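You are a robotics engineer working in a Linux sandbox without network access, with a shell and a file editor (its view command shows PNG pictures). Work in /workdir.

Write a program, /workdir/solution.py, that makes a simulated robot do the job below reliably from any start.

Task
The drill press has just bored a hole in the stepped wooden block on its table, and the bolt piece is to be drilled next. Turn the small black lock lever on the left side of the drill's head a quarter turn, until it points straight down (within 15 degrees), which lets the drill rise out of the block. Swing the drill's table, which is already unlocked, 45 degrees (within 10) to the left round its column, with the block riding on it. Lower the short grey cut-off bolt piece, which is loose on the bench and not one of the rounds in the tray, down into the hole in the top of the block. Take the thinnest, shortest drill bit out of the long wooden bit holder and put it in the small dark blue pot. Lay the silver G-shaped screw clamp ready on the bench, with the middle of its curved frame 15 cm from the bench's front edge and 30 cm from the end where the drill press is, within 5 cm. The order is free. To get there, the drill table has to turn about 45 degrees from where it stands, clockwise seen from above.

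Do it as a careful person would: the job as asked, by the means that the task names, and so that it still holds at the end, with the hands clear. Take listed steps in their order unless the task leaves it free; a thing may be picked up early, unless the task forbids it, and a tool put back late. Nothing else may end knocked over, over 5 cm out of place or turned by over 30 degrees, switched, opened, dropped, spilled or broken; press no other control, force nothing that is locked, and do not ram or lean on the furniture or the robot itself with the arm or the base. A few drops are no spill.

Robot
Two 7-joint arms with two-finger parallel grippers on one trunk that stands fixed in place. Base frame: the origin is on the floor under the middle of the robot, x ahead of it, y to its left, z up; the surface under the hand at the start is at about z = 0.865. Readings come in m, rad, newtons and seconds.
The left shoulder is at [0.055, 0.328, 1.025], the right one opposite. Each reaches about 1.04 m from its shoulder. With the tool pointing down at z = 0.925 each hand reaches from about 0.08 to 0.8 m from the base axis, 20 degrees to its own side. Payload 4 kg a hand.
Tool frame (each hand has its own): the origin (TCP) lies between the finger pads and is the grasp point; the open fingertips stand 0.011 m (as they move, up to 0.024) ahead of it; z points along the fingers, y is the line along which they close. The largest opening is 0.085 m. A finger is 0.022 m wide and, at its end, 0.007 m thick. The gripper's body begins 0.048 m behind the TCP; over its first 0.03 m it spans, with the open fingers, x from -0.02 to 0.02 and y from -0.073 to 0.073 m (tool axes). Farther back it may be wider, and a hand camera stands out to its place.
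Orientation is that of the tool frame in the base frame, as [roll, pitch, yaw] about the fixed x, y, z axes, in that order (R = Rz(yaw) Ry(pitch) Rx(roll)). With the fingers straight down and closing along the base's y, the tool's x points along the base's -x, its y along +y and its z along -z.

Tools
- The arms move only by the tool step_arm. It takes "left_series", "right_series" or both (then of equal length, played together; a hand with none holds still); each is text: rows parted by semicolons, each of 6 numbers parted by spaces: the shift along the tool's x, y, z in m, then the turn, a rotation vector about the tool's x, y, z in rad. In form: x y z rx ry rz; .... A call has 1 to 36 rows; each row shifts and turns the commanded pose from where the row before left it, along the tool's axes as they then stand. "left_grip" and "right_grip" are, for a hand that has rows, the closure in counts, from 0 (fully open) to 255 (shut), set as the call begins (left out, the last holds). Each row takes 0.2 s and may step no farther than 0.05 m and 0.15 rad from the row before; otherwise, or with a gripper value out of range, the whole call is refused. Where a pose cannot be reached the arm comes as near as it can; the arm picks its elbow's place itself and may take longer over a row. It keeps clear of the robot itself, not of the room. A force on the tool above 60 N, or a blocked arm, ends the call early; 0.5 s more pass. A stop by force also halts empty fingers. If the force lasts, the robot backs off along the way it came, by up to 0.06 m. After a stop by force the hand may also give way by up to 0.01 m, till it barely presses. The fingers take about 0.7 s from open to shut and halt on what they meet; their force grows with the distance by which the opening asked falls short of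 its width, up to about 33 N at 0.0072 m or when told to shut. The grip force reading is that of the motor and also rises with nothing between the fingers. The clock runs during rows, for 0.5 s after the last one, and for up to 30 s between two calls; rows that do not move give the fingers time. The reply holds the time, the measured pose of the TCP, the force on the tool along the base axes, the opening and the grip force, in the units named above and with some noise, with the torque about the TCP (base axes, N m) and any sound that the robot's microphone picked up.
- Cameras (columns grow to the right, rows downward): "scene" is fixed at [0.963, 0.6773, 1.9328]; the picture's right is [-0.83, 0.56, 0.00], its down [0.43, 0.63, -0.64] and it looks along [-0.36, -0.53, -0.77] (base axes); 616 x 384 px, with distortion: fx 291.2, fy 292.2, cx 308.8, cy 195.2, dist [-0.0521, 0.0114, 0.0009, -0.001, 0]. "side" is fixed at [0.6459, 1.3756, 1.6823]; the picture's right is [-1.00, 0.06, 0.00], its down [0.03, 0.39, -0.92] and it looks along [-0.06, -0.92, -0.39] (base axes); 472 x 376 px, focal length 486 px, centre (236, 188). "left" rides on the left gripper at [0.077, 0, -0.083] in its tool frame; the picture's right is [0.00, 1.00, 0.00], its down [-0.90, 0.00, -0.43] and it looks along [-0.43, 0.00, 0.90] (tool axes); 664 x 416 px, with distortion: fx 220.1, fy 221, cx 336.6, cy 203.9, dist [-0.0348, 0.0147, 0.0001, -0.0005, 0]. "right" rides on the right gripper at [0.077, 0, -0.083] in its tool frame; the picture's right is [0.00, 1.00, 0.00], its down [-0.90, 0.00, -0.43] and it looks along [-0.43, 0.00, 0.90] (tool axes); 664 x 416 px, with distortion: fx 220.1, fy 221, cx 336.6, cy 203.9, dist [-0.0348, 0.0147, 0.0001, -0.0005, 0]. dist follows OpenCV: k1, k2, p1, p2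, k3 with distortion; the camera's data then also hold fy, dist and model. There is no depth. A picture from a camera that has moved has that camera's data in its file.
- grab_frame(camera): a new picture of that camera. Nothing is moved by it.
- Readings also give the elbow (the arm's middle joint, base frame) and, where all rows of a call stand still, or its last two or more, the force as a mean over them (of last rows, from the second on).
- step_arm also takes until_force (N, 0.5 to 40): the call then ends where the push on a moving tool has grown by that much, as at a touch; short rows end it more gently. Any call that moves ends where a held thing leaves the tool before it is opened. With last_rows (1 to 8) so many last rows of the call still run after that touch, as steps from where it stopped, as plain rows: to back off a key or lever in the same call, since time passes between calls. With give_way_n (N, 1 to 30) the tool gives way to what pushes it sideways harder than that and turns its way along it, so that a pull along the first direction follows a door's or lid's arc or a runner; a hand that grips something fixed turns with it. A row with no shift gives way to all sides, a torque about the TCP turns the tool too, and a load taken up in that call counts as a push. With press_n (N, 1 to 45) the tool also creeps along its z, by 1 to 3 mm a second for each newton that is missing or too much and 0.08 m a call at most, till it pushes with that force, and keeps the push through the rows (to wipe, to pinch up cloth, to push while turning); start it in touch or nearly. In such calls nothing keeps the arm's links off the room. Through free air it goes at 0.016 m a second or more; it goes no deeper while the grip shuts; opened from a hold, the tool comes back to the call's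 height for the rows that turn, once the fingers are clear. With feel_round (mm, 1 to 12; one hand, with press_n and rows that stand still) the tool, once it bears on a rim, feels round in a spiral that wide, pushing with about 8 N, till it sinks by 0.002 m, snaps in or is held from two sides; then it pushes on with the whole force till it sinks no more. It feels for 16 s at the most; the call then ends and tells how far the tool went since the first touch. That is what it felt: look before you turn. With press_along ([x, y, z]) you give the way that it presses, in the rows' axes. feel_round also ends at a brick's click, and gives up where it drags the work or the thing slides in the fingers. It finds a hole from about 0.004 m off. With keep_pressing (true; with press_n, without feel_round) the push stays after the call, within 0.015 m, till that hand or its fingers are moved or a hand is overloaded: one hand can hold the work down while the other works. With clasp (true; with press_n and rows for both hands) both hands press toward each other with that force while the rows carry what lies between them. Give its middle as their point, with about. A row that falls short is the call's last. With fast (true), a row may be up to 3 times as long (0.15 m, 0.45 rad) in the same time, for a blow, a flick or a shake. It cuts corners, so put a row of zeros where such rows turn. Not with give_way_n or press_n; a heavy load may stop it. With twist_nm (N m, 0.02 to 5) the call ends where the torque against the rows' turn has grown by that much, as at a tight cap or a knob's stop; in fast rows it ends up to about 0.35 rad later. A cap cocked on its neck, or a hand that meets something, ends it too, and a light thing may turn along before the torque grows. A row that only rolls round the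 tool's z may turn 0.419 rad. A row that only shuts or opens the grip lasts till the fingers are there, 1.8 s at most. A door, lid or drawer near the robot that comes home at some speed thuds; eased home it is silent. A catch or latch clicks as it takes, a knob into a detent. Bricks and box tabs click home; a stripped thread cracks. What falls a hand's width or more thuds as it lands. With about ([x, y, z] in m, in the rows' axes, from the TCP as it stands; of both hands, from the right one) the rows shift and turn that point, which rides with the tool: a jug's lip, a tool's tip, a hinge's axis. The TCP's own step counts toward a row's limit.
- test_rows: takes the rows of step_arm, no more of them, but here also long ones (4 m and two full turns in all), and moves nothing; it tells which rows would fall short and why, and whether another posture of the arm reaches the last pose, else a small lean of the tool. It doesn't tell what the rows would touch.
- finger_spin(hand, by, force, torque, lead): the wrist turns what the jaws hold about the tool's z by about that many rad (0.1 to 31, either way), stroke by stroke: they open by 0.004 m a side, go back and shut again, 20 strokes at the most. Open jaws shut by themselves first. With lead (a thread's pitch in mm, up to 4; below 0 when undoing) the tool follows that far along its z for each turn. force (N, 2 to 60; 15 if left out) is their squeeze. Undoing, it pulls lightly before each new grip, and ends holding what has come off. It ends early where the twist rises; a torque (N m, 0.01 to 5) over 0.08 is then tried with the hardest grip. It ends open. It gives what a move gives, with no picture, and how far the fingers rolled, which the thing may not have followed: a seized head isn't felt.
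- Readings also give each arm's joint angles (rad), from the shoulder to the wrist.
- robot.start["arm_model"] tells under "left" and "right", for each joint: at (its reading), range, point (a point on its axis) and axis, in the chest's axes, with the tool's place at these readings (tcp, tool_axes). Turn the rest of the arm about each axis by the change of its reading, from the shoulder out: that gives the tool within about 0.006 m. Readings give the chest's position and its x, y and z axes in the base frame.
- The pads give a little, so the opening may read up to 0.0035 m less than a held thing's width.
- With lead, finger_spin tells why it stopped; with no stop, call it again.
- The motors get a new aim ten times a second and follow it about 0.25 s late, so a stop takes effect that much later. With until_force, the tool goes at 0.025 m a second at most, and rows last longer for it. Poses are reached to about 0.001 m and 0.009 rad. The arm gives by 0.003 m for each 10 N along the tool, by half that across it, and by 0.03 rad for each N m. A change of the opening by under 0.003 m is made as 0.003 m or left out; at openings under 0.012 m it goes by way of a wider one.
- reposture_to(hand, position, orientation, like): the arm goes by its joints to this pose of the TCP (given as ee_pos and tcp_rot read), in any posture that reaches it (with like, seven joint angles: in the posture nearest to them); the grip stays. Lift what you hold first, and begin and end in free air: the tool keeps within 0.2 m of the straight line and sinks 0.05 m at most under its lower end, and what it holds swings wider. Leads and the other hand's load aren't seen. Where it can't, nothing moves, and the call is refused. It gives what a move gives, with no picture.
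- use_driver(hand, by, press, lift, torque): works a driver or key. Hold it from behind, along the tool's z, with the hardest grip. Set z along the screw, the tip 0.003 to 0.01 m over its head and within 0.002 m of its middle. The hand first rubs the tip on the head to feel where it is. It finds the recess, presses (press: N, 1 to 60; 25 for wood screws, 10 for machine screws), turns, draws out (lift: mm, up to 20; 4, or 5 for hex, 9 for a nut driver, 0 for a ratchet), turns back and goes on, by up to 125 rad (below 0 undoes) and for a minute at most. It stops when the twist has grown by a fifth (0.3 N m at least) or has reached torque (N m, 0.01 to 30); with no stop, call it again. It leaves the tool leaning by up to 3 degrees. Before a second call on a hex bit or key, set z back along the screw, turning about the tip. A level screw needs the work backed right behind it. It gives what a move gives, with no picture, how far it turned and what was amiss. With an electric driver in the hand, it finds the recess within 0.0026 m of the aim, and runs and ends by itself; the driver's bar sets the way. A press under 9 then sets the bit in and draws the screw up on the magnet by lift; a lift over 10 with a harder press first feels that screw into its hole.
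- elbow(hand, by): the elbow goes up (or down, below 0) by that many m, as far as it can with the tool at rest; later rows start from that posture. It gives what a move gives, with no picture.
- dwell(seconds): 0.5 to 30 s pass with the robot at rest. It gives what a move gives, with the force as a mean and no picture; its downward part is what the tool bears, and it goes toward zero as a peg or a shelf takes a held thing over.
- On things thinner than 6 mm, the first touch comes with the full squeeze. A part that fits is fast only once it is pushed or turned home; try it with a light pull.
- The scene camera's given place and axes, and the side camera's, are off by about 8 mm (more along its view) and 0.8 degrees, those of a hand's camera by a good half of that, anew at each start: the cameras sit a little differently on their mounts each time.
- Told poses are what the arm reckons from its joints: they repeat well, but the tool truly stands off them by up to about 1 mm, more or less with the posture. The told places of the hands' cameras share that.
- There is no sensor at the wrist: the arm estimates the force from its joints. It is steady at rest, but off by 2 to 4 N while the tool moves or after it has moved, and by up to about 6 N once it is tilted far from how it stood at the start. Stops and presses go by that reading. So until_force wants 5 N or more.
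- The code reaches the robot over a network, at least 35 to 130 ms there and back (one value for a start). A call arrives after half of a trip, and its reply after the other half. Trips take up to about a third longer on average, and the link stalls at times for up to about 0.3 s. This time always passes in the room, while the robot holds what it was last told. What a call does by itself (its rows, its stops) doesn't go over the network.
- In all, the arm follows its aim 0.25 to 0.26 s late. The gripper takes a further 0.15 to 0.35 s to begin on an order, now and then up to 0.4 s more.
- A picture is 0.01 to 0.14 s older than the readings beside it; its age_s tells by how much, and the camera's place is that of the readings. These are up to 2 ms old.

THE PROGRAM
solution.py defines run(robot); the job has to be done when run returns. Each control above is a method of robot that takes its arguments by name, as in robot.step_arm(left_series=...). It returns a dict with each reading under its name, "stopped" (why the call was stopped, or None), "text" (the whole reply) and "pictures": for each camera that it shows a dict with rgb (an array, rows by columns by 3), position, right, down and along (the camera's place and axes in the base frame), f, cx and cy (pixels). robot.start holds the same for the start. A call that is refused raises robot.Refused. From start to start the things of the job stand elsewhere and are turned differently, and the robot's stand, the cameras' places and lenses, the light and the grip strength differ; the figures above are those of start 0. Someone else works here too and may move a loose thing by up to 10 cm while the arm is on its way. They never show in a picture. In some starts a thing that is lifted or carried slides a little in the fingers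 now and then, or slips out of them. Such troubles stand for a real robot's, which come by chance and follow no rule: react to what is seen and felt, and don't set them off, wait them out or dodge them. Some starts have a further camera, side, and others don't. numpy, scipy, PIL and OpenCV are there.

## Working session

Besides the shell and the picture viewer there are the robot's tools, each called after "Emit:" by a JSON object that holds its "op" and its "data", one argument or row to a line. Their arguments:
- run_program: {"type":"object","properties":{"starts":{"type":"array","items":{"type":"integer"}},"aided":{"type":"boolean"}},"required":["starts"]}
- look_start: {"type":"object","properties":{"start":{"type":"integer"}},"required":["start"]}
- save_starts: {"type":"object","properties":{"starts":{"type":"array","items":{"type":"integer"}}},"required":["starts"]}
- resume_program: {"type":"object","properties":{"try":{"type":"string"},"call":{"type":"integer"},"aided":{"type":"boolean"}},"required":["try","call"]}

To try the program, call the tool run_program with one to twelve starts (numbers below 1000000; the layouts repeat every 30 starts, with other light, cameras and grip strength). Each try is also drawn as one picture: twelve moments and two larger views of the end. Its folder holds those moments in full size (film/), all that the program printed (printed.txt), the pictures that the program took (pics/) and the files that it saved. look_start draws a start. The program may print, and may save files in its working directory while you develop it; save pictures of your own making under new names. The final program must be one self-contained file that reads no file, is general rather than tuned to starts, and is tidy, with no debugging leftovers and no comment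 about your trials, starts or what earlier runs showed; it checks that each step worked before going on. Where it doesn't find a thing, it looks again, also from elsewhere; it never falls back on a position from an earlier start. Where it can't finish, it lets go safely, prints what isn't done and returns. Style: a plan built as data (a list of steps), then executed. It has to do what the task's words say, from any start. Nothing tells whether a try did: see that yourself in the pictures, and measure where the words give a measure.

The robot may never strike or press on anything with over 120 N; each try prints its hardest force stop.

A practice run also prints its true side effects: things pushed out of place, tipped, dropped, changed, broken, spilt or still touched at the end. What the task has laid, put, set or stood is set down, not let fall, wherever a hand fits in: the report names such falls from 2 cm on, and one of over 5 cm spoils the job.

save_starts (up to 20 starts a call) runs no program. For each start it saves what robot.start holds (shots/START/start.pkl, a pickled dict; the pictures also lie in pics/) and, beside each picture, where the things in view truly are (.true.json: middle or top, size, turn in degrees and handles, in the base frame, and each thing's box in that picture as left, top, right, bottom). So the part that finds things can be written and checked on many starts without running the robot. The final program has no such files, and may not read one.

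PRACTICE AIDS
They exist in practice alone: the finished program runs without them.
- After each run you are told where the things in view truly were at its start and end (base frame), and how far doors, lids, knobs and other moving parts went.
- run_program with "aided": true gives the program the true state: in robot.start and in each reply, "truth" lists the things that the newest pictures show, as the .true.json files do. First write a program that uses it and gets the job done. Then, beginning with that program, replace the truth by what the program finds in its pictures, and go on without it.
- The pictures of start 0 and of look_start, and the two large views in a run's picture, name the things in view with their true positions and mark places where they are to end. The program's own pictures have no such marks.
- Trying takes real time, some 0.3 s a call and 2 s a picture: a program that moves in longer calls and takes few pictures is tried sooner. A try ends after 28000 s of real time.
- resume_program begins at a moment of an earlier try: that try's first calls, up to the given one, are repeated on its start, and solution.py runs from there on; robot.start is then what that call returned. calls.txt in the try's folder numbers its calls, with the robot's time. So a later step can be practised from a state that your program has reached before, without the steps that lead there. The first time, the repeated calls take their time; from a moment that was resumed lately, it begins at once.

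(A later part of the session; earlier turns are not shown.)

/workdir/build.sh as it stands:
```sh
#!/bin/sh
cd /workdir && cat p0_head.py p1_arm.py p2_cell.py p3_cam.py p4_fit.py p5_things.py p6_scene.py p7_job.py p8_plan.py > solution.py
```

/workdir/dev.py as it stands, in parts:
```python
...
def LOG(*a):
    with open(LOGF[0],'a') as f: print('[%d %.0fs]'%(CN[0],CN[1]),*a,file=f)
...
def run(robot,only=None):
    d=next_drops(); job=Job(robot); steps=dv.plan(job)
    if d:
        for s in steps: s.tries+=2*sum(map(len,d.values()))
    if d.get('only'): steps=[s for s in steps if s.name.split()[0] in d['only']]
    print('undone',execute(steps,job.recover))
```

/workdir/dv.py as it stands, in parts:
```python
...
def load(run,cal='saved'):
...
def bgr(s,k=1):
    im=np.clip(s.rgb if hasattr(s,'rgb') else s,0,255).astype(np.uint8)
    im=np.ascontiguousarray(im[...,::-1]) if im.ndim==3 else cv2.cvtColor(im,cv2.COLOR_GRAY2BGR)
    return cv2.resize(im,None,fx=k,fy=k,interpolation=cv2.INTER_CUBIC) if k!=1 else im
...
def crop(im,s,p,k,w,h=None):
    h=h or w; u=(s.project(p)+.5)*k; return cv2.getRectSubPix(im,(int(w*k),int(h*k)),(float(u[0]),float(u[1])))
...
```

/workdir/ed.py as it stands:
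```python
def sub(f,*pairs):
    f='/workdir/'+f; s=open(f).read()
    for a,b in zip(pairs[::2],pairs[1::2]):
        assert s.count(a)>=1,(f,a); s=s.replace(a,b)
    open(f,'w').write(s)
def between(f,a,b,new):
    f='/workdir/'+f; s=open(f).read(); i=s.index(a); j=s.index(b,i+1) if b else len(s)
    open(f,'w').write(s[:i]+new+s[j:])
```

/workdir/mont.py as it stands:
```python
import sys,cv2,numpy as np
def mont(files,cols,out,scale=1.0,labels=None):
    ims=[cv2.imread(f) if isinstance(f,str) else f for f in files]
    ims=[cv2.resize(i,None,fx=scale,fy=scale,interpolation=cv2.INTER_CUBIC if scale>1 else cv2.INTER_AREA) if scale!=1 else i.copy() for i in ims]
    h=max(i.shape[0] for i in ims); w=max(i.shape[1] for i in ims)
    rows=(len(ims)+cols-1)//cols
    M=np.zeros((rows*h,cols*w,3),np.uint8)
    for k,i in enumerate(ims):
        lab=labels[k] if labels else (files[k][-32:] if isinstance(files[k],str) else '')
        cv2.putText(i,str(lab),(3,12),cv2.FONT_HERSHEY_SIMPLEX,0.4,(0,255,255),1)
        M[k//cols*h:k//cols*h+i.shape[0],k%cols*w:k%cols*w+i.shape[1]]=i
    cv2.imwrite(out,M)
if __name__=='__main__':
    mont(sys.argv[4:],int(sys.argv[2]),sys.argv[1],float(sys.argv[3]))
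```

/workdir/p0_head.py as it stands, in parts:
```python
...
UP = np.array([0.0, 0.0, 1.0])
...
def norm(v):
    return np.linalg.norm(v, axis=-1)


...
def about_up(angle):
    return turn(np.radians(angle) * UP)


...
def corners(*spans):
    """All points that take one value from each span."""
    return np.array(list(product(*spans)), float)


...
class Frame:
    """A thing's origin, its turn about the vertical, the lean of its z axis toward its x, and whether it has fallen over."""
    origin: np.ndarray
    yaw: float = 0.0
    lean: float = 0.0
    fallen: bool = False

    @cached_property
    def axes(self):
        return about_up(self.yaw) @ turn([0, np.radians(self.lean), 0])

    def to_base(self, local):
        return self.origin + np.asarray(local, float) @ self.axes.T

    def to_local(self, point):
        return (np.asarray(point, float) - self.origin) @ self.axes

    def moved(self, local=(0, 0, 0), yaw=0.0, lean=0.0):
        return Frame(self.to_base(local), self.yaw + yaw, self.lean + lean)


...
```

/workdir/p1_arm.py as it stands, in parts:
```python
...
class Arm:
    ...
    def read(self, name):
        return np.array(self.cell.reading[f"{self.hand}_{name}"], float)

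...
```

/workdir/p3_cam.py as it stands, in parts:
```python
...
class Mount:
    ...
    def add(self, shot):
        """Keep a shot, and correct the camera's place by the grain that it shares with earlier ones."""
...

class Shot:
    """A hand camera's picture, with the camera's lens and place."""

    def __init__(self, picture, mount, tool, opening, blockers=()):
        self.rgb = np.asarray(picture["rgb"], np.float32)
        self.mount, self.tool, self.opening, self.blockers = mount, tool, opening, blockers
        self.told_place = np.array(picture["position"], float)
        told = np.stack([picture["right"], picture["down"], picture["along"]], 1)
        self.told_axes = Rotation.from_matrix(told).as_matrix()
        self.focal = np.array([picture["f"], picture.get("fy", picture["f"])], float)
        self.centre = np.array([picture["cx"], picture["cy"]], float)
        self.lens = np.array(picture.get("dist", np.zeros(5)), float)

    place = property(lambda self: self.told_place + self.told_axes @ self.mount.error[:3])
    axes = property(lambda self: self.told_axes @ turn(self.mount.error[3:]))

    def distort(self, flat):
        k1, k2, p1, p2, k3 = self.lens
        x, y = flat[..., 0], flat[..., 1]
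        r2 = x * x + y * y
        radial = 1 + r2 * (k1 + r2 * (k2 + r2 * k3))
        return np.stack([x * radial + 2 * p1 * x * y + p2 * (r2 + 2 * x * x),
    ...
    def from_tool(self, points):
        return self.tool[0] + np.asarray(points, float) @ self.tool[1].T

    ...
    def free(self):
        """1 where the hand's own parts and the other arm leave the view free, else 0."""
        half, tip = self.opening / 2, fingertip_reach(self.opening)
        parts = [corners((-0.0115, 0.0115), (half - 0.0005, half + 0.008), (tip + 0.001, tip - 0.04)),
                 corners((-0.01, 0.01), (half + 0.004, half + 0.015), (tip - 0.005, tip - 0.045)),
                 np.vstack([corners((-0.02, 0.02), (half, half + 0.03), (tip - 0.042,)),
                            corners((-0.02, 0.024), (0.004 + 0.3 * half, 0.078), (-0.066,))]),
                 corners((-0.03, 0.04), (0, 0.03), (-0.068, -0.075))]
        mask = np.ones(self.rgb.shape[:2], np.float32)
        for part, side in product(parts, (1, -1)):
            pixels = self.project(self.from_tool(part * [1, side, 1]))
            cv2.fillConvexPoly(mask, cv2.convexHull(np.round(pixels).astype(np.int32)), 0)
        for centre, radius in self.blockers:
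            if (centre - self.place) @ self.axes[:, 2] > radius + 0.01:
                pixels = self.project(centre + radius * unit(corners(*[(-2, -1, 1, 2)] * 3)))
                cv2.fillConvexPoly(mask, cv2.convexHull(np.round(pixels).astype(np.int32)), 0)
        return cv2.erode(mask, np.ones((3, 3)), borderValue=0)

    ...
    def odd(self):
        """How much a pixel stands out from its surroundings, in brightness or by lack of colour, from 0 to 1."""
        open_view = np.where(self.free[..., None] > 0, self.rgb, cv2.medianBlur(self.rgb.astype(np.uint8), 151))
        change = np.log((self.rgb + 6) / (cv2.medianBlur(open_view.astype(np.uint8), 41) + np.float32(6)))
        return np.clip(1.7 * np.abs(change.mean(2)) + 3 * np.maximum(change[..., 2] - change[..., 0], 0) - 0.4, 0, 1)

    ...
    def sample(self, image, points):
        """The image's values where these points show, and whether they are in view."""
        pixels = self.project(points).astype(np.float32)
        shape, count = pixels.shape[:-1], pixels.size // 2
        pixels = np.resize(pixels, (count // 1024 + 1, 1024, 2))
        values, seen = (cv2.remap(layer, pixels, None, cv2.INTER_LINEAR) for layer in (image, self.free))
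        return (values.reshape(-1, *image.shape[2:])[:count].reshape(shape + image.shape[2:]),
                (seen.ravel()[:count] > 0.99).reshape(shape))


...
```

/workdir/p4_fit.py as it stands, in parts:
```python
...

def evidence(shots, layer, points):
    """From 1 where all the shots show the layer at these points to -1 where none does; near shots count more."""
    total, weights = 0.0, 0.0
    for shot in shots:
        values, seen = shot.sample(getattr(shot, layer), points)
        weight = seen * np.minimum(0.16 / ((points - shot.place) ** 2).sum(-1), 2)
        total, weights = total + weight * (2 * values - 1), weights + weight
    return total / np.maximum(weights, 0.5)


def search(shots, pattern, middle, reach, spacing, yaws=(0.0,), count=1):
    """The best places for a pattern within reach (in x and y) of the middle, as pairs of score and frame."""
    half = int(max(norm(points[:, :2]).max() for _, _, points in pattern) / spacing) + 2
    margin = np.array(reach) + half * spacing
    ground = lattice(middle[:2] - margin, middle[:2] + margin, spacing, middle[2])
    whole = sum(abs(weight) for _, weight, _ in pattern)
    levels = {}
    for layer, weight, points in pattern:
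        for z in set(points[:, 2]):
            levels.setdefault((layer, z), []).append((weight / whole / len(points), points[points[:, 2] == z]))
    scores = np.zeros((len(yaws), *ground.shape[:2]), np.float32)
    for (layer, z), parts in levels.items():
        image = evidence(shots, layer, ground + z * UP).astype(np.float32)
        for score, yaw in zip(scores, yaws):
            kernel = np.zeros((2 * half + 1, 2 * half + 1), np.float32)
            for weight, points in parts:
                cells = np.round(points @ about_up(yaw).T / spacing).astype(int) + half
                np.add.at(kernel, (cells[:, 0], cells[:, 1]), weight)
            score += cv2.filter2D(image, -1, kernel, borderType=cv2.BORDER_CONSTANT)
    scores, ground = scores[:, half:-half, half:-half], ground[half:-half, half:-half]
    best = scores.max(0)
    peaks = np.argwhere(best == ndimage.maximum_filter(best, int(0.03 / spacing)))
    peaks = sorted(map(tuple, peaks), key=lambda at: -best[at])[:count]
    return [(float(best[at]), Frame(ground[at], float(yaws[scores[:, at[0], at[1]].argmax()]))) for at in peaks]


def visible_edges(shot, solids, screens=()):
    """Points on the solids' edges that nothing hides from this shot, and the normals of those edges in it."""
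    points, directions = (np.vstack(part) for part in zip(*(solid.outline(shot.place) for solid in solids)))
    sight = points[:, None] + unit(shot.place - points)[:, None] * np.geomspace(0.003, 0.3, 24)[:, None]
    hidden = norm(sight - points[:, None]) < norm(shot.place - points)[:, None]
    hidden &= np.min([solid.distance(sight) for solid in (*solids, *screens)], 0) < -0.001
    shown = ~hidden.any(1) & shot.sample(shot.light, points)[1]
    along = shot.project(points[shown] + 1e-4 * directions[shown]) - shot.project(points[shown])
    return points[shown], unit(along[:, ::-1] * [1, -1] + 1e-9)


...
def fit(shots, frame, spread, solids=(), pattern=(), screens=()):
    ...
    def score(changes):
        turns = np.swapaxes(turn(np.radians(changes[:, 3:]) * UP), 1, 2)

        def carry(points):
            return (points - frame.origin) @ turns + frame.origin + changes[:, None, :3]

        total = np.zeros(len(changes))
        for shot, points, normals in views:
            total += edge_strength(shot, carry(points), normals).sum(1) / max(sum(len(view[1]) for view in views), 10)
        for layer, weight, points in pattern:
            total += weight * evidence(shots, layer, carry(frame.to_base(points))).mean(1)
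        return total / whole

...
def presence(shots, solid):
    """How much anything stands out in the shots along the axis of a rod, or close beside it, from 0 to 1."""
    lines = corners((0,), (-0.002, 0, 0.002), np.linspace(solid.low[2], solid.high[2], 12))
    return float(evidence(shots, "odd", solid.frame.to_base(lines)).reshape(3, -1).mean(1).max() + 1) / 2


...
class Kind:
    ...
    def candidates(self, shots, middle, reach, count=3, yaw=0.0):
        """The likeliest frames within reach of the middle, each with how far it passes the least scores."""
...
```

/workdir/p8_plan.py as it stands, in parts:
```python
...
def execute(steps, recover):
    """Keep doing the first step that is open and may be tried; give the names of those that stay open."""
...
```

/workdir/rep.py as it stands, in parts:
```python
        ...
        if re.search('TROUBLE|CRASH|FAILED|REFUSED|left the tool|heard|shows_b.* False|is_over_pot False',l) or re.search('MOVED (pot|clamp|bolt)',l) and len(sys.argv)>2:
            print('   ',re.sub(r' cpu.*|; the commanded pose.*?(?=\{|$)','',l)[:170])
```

```bash
cd /workdir && cat > t28.py <<'EOF'
from dv import *
import resource
rss=lambda:resource.getrusage(resource.RUSAGE_SELF).ru_maxrss/1024
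print('base',rss()); S=load('021_start60'); print(len(S),'loaded',rss())
for s in S: s.free,s.wood,s.edges,s.metal,s.light
print('layers',rss(),{k:round(v.nbytes/1e6,1) for k,v in S[0].__dict__.items() if hasattr(v,'nbytes') and v.nbytes>1e5})
B=Frame(np.array([0.2,-0.38,0.865])); t=time.process_time(); KINDS['bit'][1].candidates(S[:9],B.to_base((0.45,0.72,0)),(0.45,0.72),8); print('search',rss(),time.process_time()-t)
for n in('free','light','tint','wood','odd','edges'):
    s=S[3]; s.__dict__.pop(n); t=time.process_time(); getattr(s,n); print(n,'%.3f'%(time.process_time()-t),end=' ')
EOF
OMP_NUM_THREADS=1 python t28.py; head -30 p0_head.py
```

```text
base 94.66015625
41 loaded 233.9609375
layers 830.8359375 {'rgb': 3.3, 'free': 1.1, 'tint': 2.2, 'light': 1.1, 'wood': 1.1, 'edges': 3.3, 'grey': 1.1, 'steel': 1.1, 'odd': 1.1, 'metal': 1.1}
search 1039.796875 6.039442188000001
free 0.001 light 0.004 tint 0.004 wood 0.002 odd 0.031 edges 0.016 """Bench job at a drill press, done with two arms and their hand cameras.

Lengths are in metres and angles in degrees, except joint angles and rotation vectors.
"""
from contextlib import contextmanager, suppress
from dataclasses import dataclass, replace
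from functools import cached_property, partial
from itertools import product

import cv2
import numpy as np
from scipy import ndimage
from scipy.optimize import least_squares
from scipy.sparse.csgraph import dijkstra
from scipy.spatial.transform import Rotation

UP = np.array([0.0, 0.0, 1.0])
HANDS = ("left", "right")
BENCH_HEIGHT = 0.865


class Trouble(Exception):
    """A step did not go as it should."""


class NoWay(Trouble):
    """No clear way leads to where a hand is wanted."""


# ---------------------------------------------------------------- geometry
```

```bash
cd /workdir && python - <<'EOF'
from ed import *
import re
s=open('p3_cam.py').read()
s=s.replace('''class Shot:
    """A hand camera's picture, with the camera's lens and place."""
''','''def layer(compute, kept=12):
    """An image that is derived from a shot; it is kept only for the few shots that were used last."""
    return property(lru_cache(kept)(compute))


class Shot:
    """A hand camera's picture, with the camera's lens and place."""
''')
s=s.replace('self.rgb = np.asarray(picture["rgb"], np.float32)','self.pixels = np.array(picture["rgb"], np.uint8)')
s=s.replace('''    place = property(lambda self: self.told_place''','''    rgb = property(lambda self: self.pixels.astype(np.float32))
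    place = property(lambda self: self.told_place''')
s=s.replace('@cached_property\n    def free','@partial(layer, kept=40)\n    def free').replace('@cached_property\n    def odd','@partial(layer, kept=40)\n    def odd')
s=s.replace('cached_property','layer').replace('np.ones(self.rgb.shape[:2], np.float32)','np.ones(self.pixels.shape[:2], np.float32)')
s=s.replace('''        open_view = np.where(self.free[..., None] > 0, self.rgb, cv2.medianBlur(self.rgb.astype(np.uint8), 151))
        change = np.log((self.rgb + 6) / (cv2.medianBlur(open_view.astype(np.uint8), 41) + np.float32(6)))''','''        open_view = np.where(self.free[..., None] > 0, self.pixels, cv2.medianBlur(self.pixels, 151))
        change = np.log((self.rgb + 6) / (cv2.medianBlur(open_view, 41) + np.float32(6)))''')
s=s.replace('values, seen = (cv2.remap(layer, pixels, None, cv2.INTER_LINEAR) for layer in (image, self.free))','values, seen = (cv2.remap(source, pixels, None, cv2.INTER_LINEAR) for source in (image, self.free))')
open('p3_cam.py','w').write(s)
sub('p0_head.py','import cached_property, partial','import lru_cache, partial')
s=open('p4_fit.py').read()
a=s.index('    whole = sum(abs(weight) for _, weight, _ in pattern)\n    levels'); b=s.index('def visible_edges')
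s=s[:a]+'''    whole = sum(abs(weight) for _, weight, _ in pattern)
    levels = {}
    for name, weight, points in pattern:
        for z in set(points[:, 2]):
            levels.setdefault((name, z), []).append((weight / whole / len(points), points[points[:, 2] == z]))
    images = {(name, z): evidence(shots, name, ground + z * UP).astype(np.float32) for name, z in levels}
    ground, best, best_yaw = ground[half:-half, half:-half], -np.inf, 0.0
    for yaw in yaws:
        score = 0.0
        for level, parts in levels.items():
            kernel = np.zeros((2 * half + 1, 2 * half + 1), np.float32)
            for weight, points in parts:
                cells = np.round(points @ about_up(yaw).T / spacing).astype(int) + half
                np.add.at(kernel, (cells[:, 0], cells[:, 1]), weight)
            score = score + cv2.filter2D(images[level], -1, kernel)[half:-half, half:-half]
        best, best_yaw = np.maximum(score, best), np.where(score > best, yaw, best_yaw)
    peaks = np.argwhere(best == ndimage.maximum_filter(best, int(0.03 / spacing)))
    peaks = map(tuple, peaks[np.argsort(-best[tuple(peaks.T)])[:count]])
    return [(float(best[at]), Frame(ground[at].copy(), float(best_yaw[at]))) for at in peaks]


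'''+s[b:]
s=s.replace('def evidence(shots, layer, points)','def evidence(shots, name, points)').replace('shot.sample(getattr(shot, layer), points)','shot.sample(getattr(shot, name), points)').replace('show the layer at these','show this layer at these')
s=s.replace('for layer, weight, points in pattern','for name, weight, points in pattern').replace('evidence(shots, layer, carry','evidence(shots, name, carry').replace('getattr(shot, layer)','getattr(shot, name)')
s=s.replace('''    lines = corners((0,), (-0.002''','''    shots = sorted(shots, key=lambda shot: norm(shot.place - solid.middle))[:20]
    lines = corners((0,), (-0.002''')
open('p4_fit.py','w').write(s)
sub('dev.py',"    print('undone',execute(steps,job.recover))","    u=execute(steps,job.recover); import resource; LOG('rss',resource.getrusage(resource.RUSAGE_SELF).ru_maxrss//1024,'cpu',time.process_time()); print('undone',u)")
EOF
grep -n "cached_property\|\blayer\b" p[0-9]_*.py | cut -c1-120; sed -i '/^for n in(.free/,$d' t28.py; OMP_NUM_THREADS=1 python t28.py;  OMP_NUM_THREADS=1 python t26.py 016_start18
```

```text
p0_head.py:125:    @cached_property
p3_cam.py:36:def layer(compute, kept=12):
p3_cam.py:87:    @partial(layer, kept=40)
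p3_cam.py:106:    @layer
p3_cam.py:111:    @layer
p3_cam.py:117:    @layer
p3_cam.py:122:    steel = layer(lambda self: np.clip((self.grey - 0.2) / 0.5, 0, 1))
p3_cam.py:123:    blue = layer(lambda self: np.clip((self.grey - 1.25) / 0.3, 0, 1))
p3_cam.py:124:    red = layer(lambda self: np.clip((self.tint[..., 0] - 0.04) / 0.08, 0, 1) * (self.light > 3.3))
p3_cam.py:126:    @layer
p3_cam.py:132:    @layer
p3_cam.py:144:    dark_spots = layer(lambda self: self.darker(27, 0.9))
p3_cam.py:145:    dark_lines = layer(lambda self: self.darker(9, 0.4))
p3_cam.py:147:    @partial(layer, kept=40)
p3_cam.py:154:    metal = layer(lambda self: self.steel * self.odd)
p3_cam.py:156:    @layer
p4_fit.py:5:# A pattern tells how a thing looks. It is a list of (layer, weight, points): the points, given in the
p4_fit.py:6:# thing's frame, show where that layer of a Shot is 1 if the weight is positive, and 0 if it is negative.
p4_fit.py:9:    """From 1 where all the shots show this layer at these points to -1 where none does; near shots count moTraceback (most recent call last):
  File "/workdir/t28.py", line 1, in <module>
    from dv import *
  File "/workdir/dv.py", line 3, in <module>
    for f in sorted(glob.glob('/workdir/p[0-9]_*.py')): exec(compile(open(f).read(),f,'exec'))
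                                                        ~~~~^^^^^^^^^^^^^^^^^^^^^^^^^^^^^^^^^^
  File "/workdir/p0_head.py", line 118, in <module>
    class Frame:
    ...<17 lines>...
            return Frame(self.to_base(local), self.yaw + yaw, self.lean + lean)
  File "/workdir/p0_head.py", line 125, in Frame
    @cached_property
     ^^^^^^^^^^^^^^^
NameError: name 'cached_property' is not defined
Traceback (most recent call last):
  File "/workdir/t26.py", line 1, in <module>
    from dv import *
  File "/workdir/dv.py", line 3, in <module>
    for f in sorted(glob.glob('/workdir/p[0-9]_*.py')): exec(compile(open(f).read(),f,'exec'))
                                                        ~~~~^^^^^^^^^^^^^^^^^^^^^^^^^^^^^^^^^^
  File "/workdir/p0_head.py", line 118, in <module>
    class Frame:
  File "/workdir/p0_head.py", line 125, in Frame
    @cached_property
     ^^^^^^^^^^^^^^^
NameError: name 'cached_property' is not defined
```

```bash
cd /workdir && for s in 64 66; do L=runs/021_start$s/log.txt; echo == $s; if [ $s = 64 ]; then A=128; B=150; else A=100; B=137; fi; awk -F'[][ ]' -v a=$A -v b=$B '($2>=a && $2<=b)' $L | grep -v "look\|fit 0\|fit 1\|note table\|note head\|recheck" | sed 's/ cpu.*//; s/the commanded pose.*//' | cut -c1-230 | tail -42; done
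```

```text
== 64
[128 285s]   likeness 0.97
[128 285s]   note bolt [ 0.4952 -0.2876  0.865 ] 0.0  err [-0.8 -1.6] true [ 0.496 -0.286  0.878] yaw -140.0 tilt 0
[129 291s] step r [ 0.4905 -0.2836  0.9048] F [-0.7 -1.7  0.6] w 0.0317 f0 {'until_force': 9}  
[131 322s]   likeness 1.00
[131 322s]   note bolt [ 0.4943 -0.2874  0.865 ] 0.0  err [-1.7 -1.4] true [ 0.496 -0.286  0.878] yaw -140.0 tilt 0
[132 325s] step r [ 0.4904 -0.2832  0.9049] F [-0.7 -1.7  0.7] w 0.0092 f27 {'right_grip': 255}  
[133 328s]   HELD bolt [-12.  -0.  24.] vs foot [ 1.  0. 14.] tilt 1 yaw -140.0 w 0.0092 T 
[133 328s] step r [ 0.4898 -0.2838  0.9497] F [ 0.6 -4.  -3.6] w 0.0092 f28   
[134 330s]   HELD bolt [-144.  -13.  131.] vs foot [  -9.   34. -152.] tilt 90 yaw -62.0 w 0.0000 T 
[134 330s] step r [ 0.6223 -0.3234  1.0623] F [ 1.1 -0.8  0. ] w 0.0000 f23  stopped in row 6 (right hand): the held thing left the tool; 
[134 330s] TROUBLE the bolt slipped out of the fingers
[134 330s]   note bolt [ 0.6253 -0.3279  0.987 ] 0.0 FALLEN err [  9.3 -33.9] true [ 0.616 -0.294  0.87 ] yaw -62.0 tilt 90
[135 331s] step r [ 0.6224 -0.3233  1.0622] F [ 1.7 -0.6  0.2] w 0.0229 f0 {'right_grip': 185}  
[136 332s] step r [ 0.6222 -0.3233  1.1078] F [ 0.2 -2.2 -1.3] w 0.0229 f0   
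[136 332s] ===== have the bolt within reach
[137 335s] step r [ 0.3814 -0.3262  1.1883] F [ 2.3 -2.6 -1.7] w 0.0229 f0   
[138 338s] step r [ 0.2901 -0.348   1.2248] F [-0.5 -0.2  0.2] w 0.0229 f0   
[139 341s] step r [ 0.5298 -0.3674  1.1427] F [-0.1 -0.1 -0.7] w 0.0229 f0   
[139 341s]   reach r 112 ways az 22 p 48 cost 0.0 q [ 1.8 -1.   0.9  1.8 -2.1 -1.3  2.7]
[140 343s] step r [ 0.5295 -0.3675  1.1431] F [-0.6 -0.1 -0.9] w 0.0847 f0 {'right_grip': 0}  
[143 346s] step r [ 0.5285 -0.2897  1.1447] F [-0.5 -1.8 -0.2] w 0.0847 f0   
[144 347s] step r [ 0.5285 -0.2885  1.1438] F [ 0.6 -1.7 -0.3] w 0.0847 f0   
[144 347s]   reach r 112 ways az -22 p 48 cost 0.0 q [ 2.  -0.3  1.3  1.8 -2.1 -1.2  1.8]
[146 348s]   sightings bolt n=2 -0.36@[ 0.744 -0.422  0.987]F -0.66@[ 0.622 -0.348  0.865]F -0.73@[ 0.643 -0.335  0.865]F
[146 348s]   sightings bolt n=2 0.23@[ 0.615 -0.296  0.865]F -0.02@[ 0.61  -0.297  0.865] -0.18@[ 0.584 -0.409  0.896]
[146 348s]   note bolt [ 0.6153 -0.2961  0.865 ] 31.1 FALLEN err [-0.7 -2.1] true [ 0.616 -0.294  0.87 ] yaw -62.0 tilt 90
[146 348s]   note block [ 0.6828 -0.3681  1.033 ] -44.6  err [-0.2 -3.1] true [ 0.683 -0.365  1.009] yaw -135.0 tilt None
[146 348s]   best_hold bolt None
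[146 348s]   note block [ 0.6828 -0.3681  1.033 ] -44.6  err [-0.2 -3.1] true [ 0.683 -0.365  1.009] yaw -135.0 tilt None
[146 348s]   best_hold bolt None
[147 366s] step r [ 0.5286 -0.2887  1.1439] F [ 0.5 -1.6 -0.1] w 0.0000 f23 {'right_grip': 255}  
[148 369s] step r [ 0.2905 -0.3111  1.2233] F [ 1.4 -3.1  0.1] w 0.0000 f23   
[149 371s] step r [ 0.4634 -0.2337  1.1101] F [-0.1 -3.  -1.3] w 0.0000 f22   
[150 374s] step r [ 0.6957 -0.175   1.0307] F [ 1.4 -2.5 -2.2] w 0.0000 f23   
[150 374s]   reach r 16 ways az -24 p 35 cost 0.0 q [ 0.8  1.   0.4  0.8 -2.5 -1.5  1.4]
== 66
[114 267s]   HELD bolt [-14.  -1.  22.] vs foot [ 1.  3. 14.] tilt 0 yaw 15.0 w 0.0092 T 
[114 267s]   note block [ 0.6793 -0.1702  1.033 ] -44.6  err [-0.7 -2.2] true [ 0.68  -0.168  1.009] yaw -134.0 tilt None
[115 271s]   HELD bolt [-14.  -1.  22.] vs foot [ 0.  2. 14.] tilt 1 yaw 15.0 w 0.0092 T 
[115 271s] step l [ 0.6779 -0.1647  1.0819] F [-0.6  0.2  1.9] w 0.0092 f32   
[116 273s]   HELD bolt [-14.  -2.  22.] vs foot [ 1.  3. 13.] tilt 1 yaw 15.0 w 0.0092 T 
[116 273s] step l [ 0.6775 -0.165   1.0733] F [-2.1 -0.2  3.2] w 0.0092 f32 {'until_force': 6} stopped in row 9 (left hand): the force on the tool changed by as much as was asked; 
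[117 290s]   HELD bolt [-16.  -1.  18.] vs foot [-1.  6. 16.] tilt 23 yaw 23.0 w 0.0092 T 
[117 290s]   MOVED block [ 0.68  -0.168  1.009] -> [ 0.678 -0.159  1.009] tilt None yaw -130.0
[117 290s] step l [ 0.6782 -0.1632  1.0677] F [-2.6 -3.1  8.6] w 0.0092 f32 {'press_n': 8, 'feel_round': 2}  {'the left tool went since the first touch': [0.001, 0.0019, -0.006]}
[118 321s]   HELD bolt [-15.  -1.  18.] vs foot [-0.  5. 16.] tilt 24 yaw 24.0 w 0.0092 T 
[118 321s]   MOVED block [ 0.678 -0.159  1.009] -> [ 0.671 -0.158  1.009] tilt None yaw -124.0
[118 321s] step l [ 0.6797 -0.1616  1.0843] F [-0.6  0.8  1.6] w 0.0092 f32   
[119 324s]   HELD bolt [-15.  -1.  19.] vs foot [ 0.  5. 15.] tilt 23 yaw 24.0 w 0.0092 T 
[119 324s] step l [ 0.6705 -0.1375  1.0983] F [-1.   0.6  1.2] w 0.0092 f32   
[120 324s]   HELD bolt [-15.  -1.  18.] vs foot [-0.  6. 16.] tilt 23 yaw 24.0 w 0.0092 T 
[120 324s] step l [ 0.6699 -0.1355  1.0978] F [-0.7 -1.3  0.5] w 0.0092 f32   
[120 324s]   reach l 24 ways az -75 p 50 cost 0.0 q [ 0.2  1.  -1.3  0.6  0.8  1.2  0.5]
[121 326s]   HELD bolt [-15.  -1.  19.] vs foot [-0.  5. 15.] tilt 23 yaw 24.0 w 0.0092 T 
[122 326s]   HELD bolt [-15.  -1.  19.] vs foot [-0.  5. 15.] tilt 23 yaw 24.0 w 0.0092 T 
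[122 326s]   note block [ 0.6713 -0.1692  1.033 ] -41.7  err [  0.3 -11.2] true [ 0.671 -0.158  1.009] yaw -124.0 tilt None
[123 330s]   HELD bolt [-15.  -1.  19.] vs foot [ 0.  5. 15.] tilt 22 yaw 25.0 w 0.0092 T 
[123 330s] step l [ 0.6696 -0.1637  1.0823] F [ 0.4 -1.2  1. ] w 0.0092 f32   
[124 332s]   HELD bolt [-15.  -1.  18.] vs foot [-0.  6. 15.] tilt 22 yaw 25.0 w 0.0092 T 
[124 332s] step l [ 0.6697 -0.1632  1.072 ] F [-0.9 -1.1  2.4] w 0.0092 f32 {'until_force': 6} stopped in row 9 (left hand): the force on the tool changed by as much as was asked; 
[125 350s]   HELD bolt [-15.  -1.  11.] vs foot [-2. 10. 22.] tilt 60 yaw 21.0 w 0.0092 T 
[125 350s]   MOVED block [ 0.671 -0.158  1.009] -> [ 0.671 -0.148  1.009] tilt None yaw -120.0
[125 350s] step l [ 0.6744 -0.162   1.0598] F [-0.6 -0.7 10.7] w 0.0092 f32 {'press_n': 8, 'feel_round': 3}  {'the left tool went since the first touch': [0.0047, 0.0012, -0.0125]}
[126 352s]   MOVED bolt [ 0.674 -0.158  1.042] -> [ 0.67  -0.161  1.039] tilt 90 yaw 8.0
[126 352s] step l [ 0.6744 -0.162   1.0598] F [ 0.2 -0.3  1.9] w 0.0240 f0 {'left_grip': 185}  
[127 353s] step l [ 0.6754 -0.161   1.0969] F [ 0.1 -1.   0.6] w 0.0240 f0   
[127 353s]   note bolt [ 0.6713 -0.1692  1.009 ] 0.0  err [ 1.3 -8.2] true [ 0.67  -0.161  1.039] yaw 8.0 tilt 90
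[128 356s] step l [ 0.5802 -0.0882  1.1086] F [-1.2 -0.7  1.5] w 0.0240 f0   
[129 357s] step l [ 0.5805 -0.0881  1.1088] F [-1.1 -0.7  1.2] w 0.0240 f0   
[129 357s]   reach l 112 ways az -42 p 30 cost 0.0 q [ 0.4  0.3 -0.3  1.8  0.8  0.  -0.7]
[130 359s] step l [ 0.5805 -0.0881  1.1087] F [-1.  -0.5  1.3] w 0.0847 f0 {'left_grip': 0}  
[133 365s] step l [ 0.642  -0.1118  1.0814] F [-1.7 -1.   0.8] w 0.0847 f0   
[134 366s] step l [ 0.6418 -0.1137  1.0825] F [-0.7 -0.9  2.3] w 0.0847 f0   
[134 366s]   reach l 112 ways az -62 p 53 cost 0.0 q [ 0.1  0.8 -1.   1.   0.6  1.   0.2]
[136 367s]   note block [ 0.6658 -0.177   1.033 ] -37.7  err [ -5.2 -29. ] true [ 0.671 -0.148  1.009] yaw -120.0 tilt None
[136 367s]   note block [ 0.6711 -0.1509  1.033 ] -29.8  err [ 0.1 -2.9] true [ 0.671 -0.148  1.009] yaw -120.0 tilt None
[136 367s]   shows_bolt False
[137 372s] step l [ 0.5672 -0.1729  1.1655] F [0.5 0.2 1.8] w 0.0847 f0   
```

```bash
cd /workdir && sed -i 's/import lru_cache, partial/import cached_property, lru_cache, partial/' p0_head.py && OMP_NUM_THREADS=1 python t28.py; python - <<'EOF'
import glob,re
for d in sorted(glob.glob('runs/01[5-9]*')+glob.glob('runs/02*')):
    try: L=open(d+'/log.txt').read().split('\n')
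    except: continue
    for i,l in enumerate(L):
        if l.endswith('look insert_bolt'):
            seg=L[i:i+14]; nb=[x for x in seg if 'note block' in x][:1]; h=[x for x in L[i-6:i+6] if 'HELD' in x][-1:]; az=[x for x in L[i-5:i] if 'reach' in x][-1:]
            f=[x for x in seg if "'until_force': 6" in x][:1]; r=[x for x in seg if 'feel_round' in x][:1]
            g=lambda p,x:(re.search(p,x[0]) or [0,''])[1] if x else ''
            print(d[5:],g(r'reach (\w)',az),g(r'(az -?\d+ p \d+)',az),'hole err',g(r'err (\[.*?\])',nb),'held',g(r'bolt (\[.*?\])',h),'vs',g(r'vs foot (\[.*?\])',h),'TOUCH' if f and 'stopped' in f[0] else 'direct',g(r"first touch': (\[.*?\])",r))
EOF
cat > t28b.py <<'EOF'
from dv import *
ims=[]
for run in ('021_start66','021_start60','021_start62','021_start63'):
    S=load(run); s=[s for s in S if s.tag.endswith('insert_bolt')][0]
    ims.append(crop(bgr(s,3),s,s.from_tool([0,0,0.04]),3,110,170))
cv2.imwrite('v/a.png',np.hstack(ims))
EOF
python t28b.py
```

```text
base 94.71484375
41 loaded 135.01953125
layers 397.14453125 {'pixels': 0.8}
search 575.30859375 6.613580087999999
015_start1   hole err [-0.4  2. ] held [-9.  1. 25.] vs  TOUCH [-0.0014, -0.0016, -0.0137]
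015_start3   hole err [0.2 1.7] held [-13.  -0.  27.] vs  TOUCH [-0.004, 0.0003, -0.0168]
015_start4   hole err [-1.1  3.1] held [-10.  -0.  25.] vs  TOUCH [-0.0018, 0.0026, -0.0079]
016_start0 r az -45 p 50 hole err [0.8 1.3] held [-12.  -0.  26.] vs [-0.  0. 13.] TOUCH [-0.0013, -0.0039, -0.0154]
016_start0   hole err [0.3 1.6] held [-12.  -0.  25.] vs [-1.  1. 14.] direct 
016_start18 r az -45 p 50 hole err [-1.3 -0.3] held [-12.  -0.  24.] vs [ 0.  0. 14.] TOUCH [-0.0029, -0.0004, -0.0143]
016_start18   hole err [ 2.7 -0.3] held [-12.  -0.  24.] vs [ 0.  0. 13.] direct 
016_start26 r az -45 p 50 hole err [ 0.7 -0.5] held [-13.  -0.  24.] vs [-1.  1. 14.] direct 
016_start26   hole err [ 0.7 -0.5] held [-12.   0.  24.] vs [-1.  0. 14.] direct 
016_start7 r az -45 p 50 hole err [1.4 0.6] held [-12.   0.  24.] vs [-1.  0. 14.] TOUCH [-0.0003, 0.0027, -0.014]
016_start7   hole err [ 0.4 -2.4] held [-11.   1.  24.] vs [-0. -0. 14.] direct 
017_start26 r az -60 p 50 hole err [0.9 0.2] held [-12.   0.  22.] vs [-0.  1. 14.] TOUCH [0.0016, -0.0001, 0.0]
017_start26   hole err [0.4 0.9] held [-12.   0.  23.] vs [-1.  0. 13.] direct 
017_start7 r az -60 p 50 hole err [ 1.3 -0.3] held [-12.   0.  24.] vs [-1.  1. 14.] TOUCH [0.0006, 0.0034, -0.0091]
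017_start7   hole err [ 0.3 -4.3] held [-11.   0.  24.] vs [-1.  1. 15.] direct 
020_start12 r az -45 p 7 hole err [0.2 1.1] held [-13.  -0.  22.] vs [-0.  0. 16.] TOUCH [-0.0005, -0.0031, -0.0163]
021_start60 r az -60 p 50 hole err [0.4 0. ] held [-12.   0.  24.] vs [-1.  0. 13.] TOUCH [-0.0019, 0.0008, -0.0143]
021_start61 r az -60 p 50 hole err [0.4 1.9] held [-12.   1.  25.] vs [-1. -1. 13.] TOUCH [-0.001, -0.004, -0.014]
021_start62 r az -45 p 50 hole err [-0.7  0.9] held [-11.   0.  25.] vs [ 1. -1. 13.] TOUCH [-0.0028, -0.0008, -0.0139]
021_start63 r az -60 p 50 hole err [1.4 0.4] held [-13.  -0.  25.] vs [-0.  1. 13.] TOUCH [0.0001, 0.0039, -0.0143]
021_start64 r  hole err [ 0.5 -2. ] held [-11.   0.  19.] vs [-0. -0. 18.] TOUCH [0.002, 0.0018, -0.0003]
021_start64 r  hole err [-0.2 -1.8] held [-11.  -0.  20.] vs [ 1. -1. 18.] TOUCH [-0.0038, -0.0022, -0.0003]
021_start64 r  hole err [ 0.7 -2.5] held [-10.   0.  19.] vs [-0. -0. 18.] TOUCH [0.0011, 0.0052, -0.0114]
021_start65 r az -60 p 50 hole err [0.9 0.6] held [-13.  -1.  24.] vs [-0.  1. 14.] direct 
021_start66 l az -75 p 50 hole err [-0.7 -2.2] held [-14.  -2.  22.] vs [ 1.  3. 13.] TOUCH [0.001, 0.0019, -0.006]
021_start66 l az -75 p 50 hole err [  0.3 -11.2] held [-15.  -1.  18.] vs [-0.  6. 15.] TOUCH [0.0047, 0.0012, -0.0125]
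021_start67 r az -45 p 50 hole err [-0.9  0.8] held [-12.   0.  24.] vs [-1.  1. 13.] TOUCH [-0.0044, -0.0008, -0.0141]
021_start68 l az -75 p 50 hole err [0.  1.9] held [-11.   1.  25.] vs [-1. -1. 13.] TOUCH [-0.0031, -0.0029, -0.0144]
```

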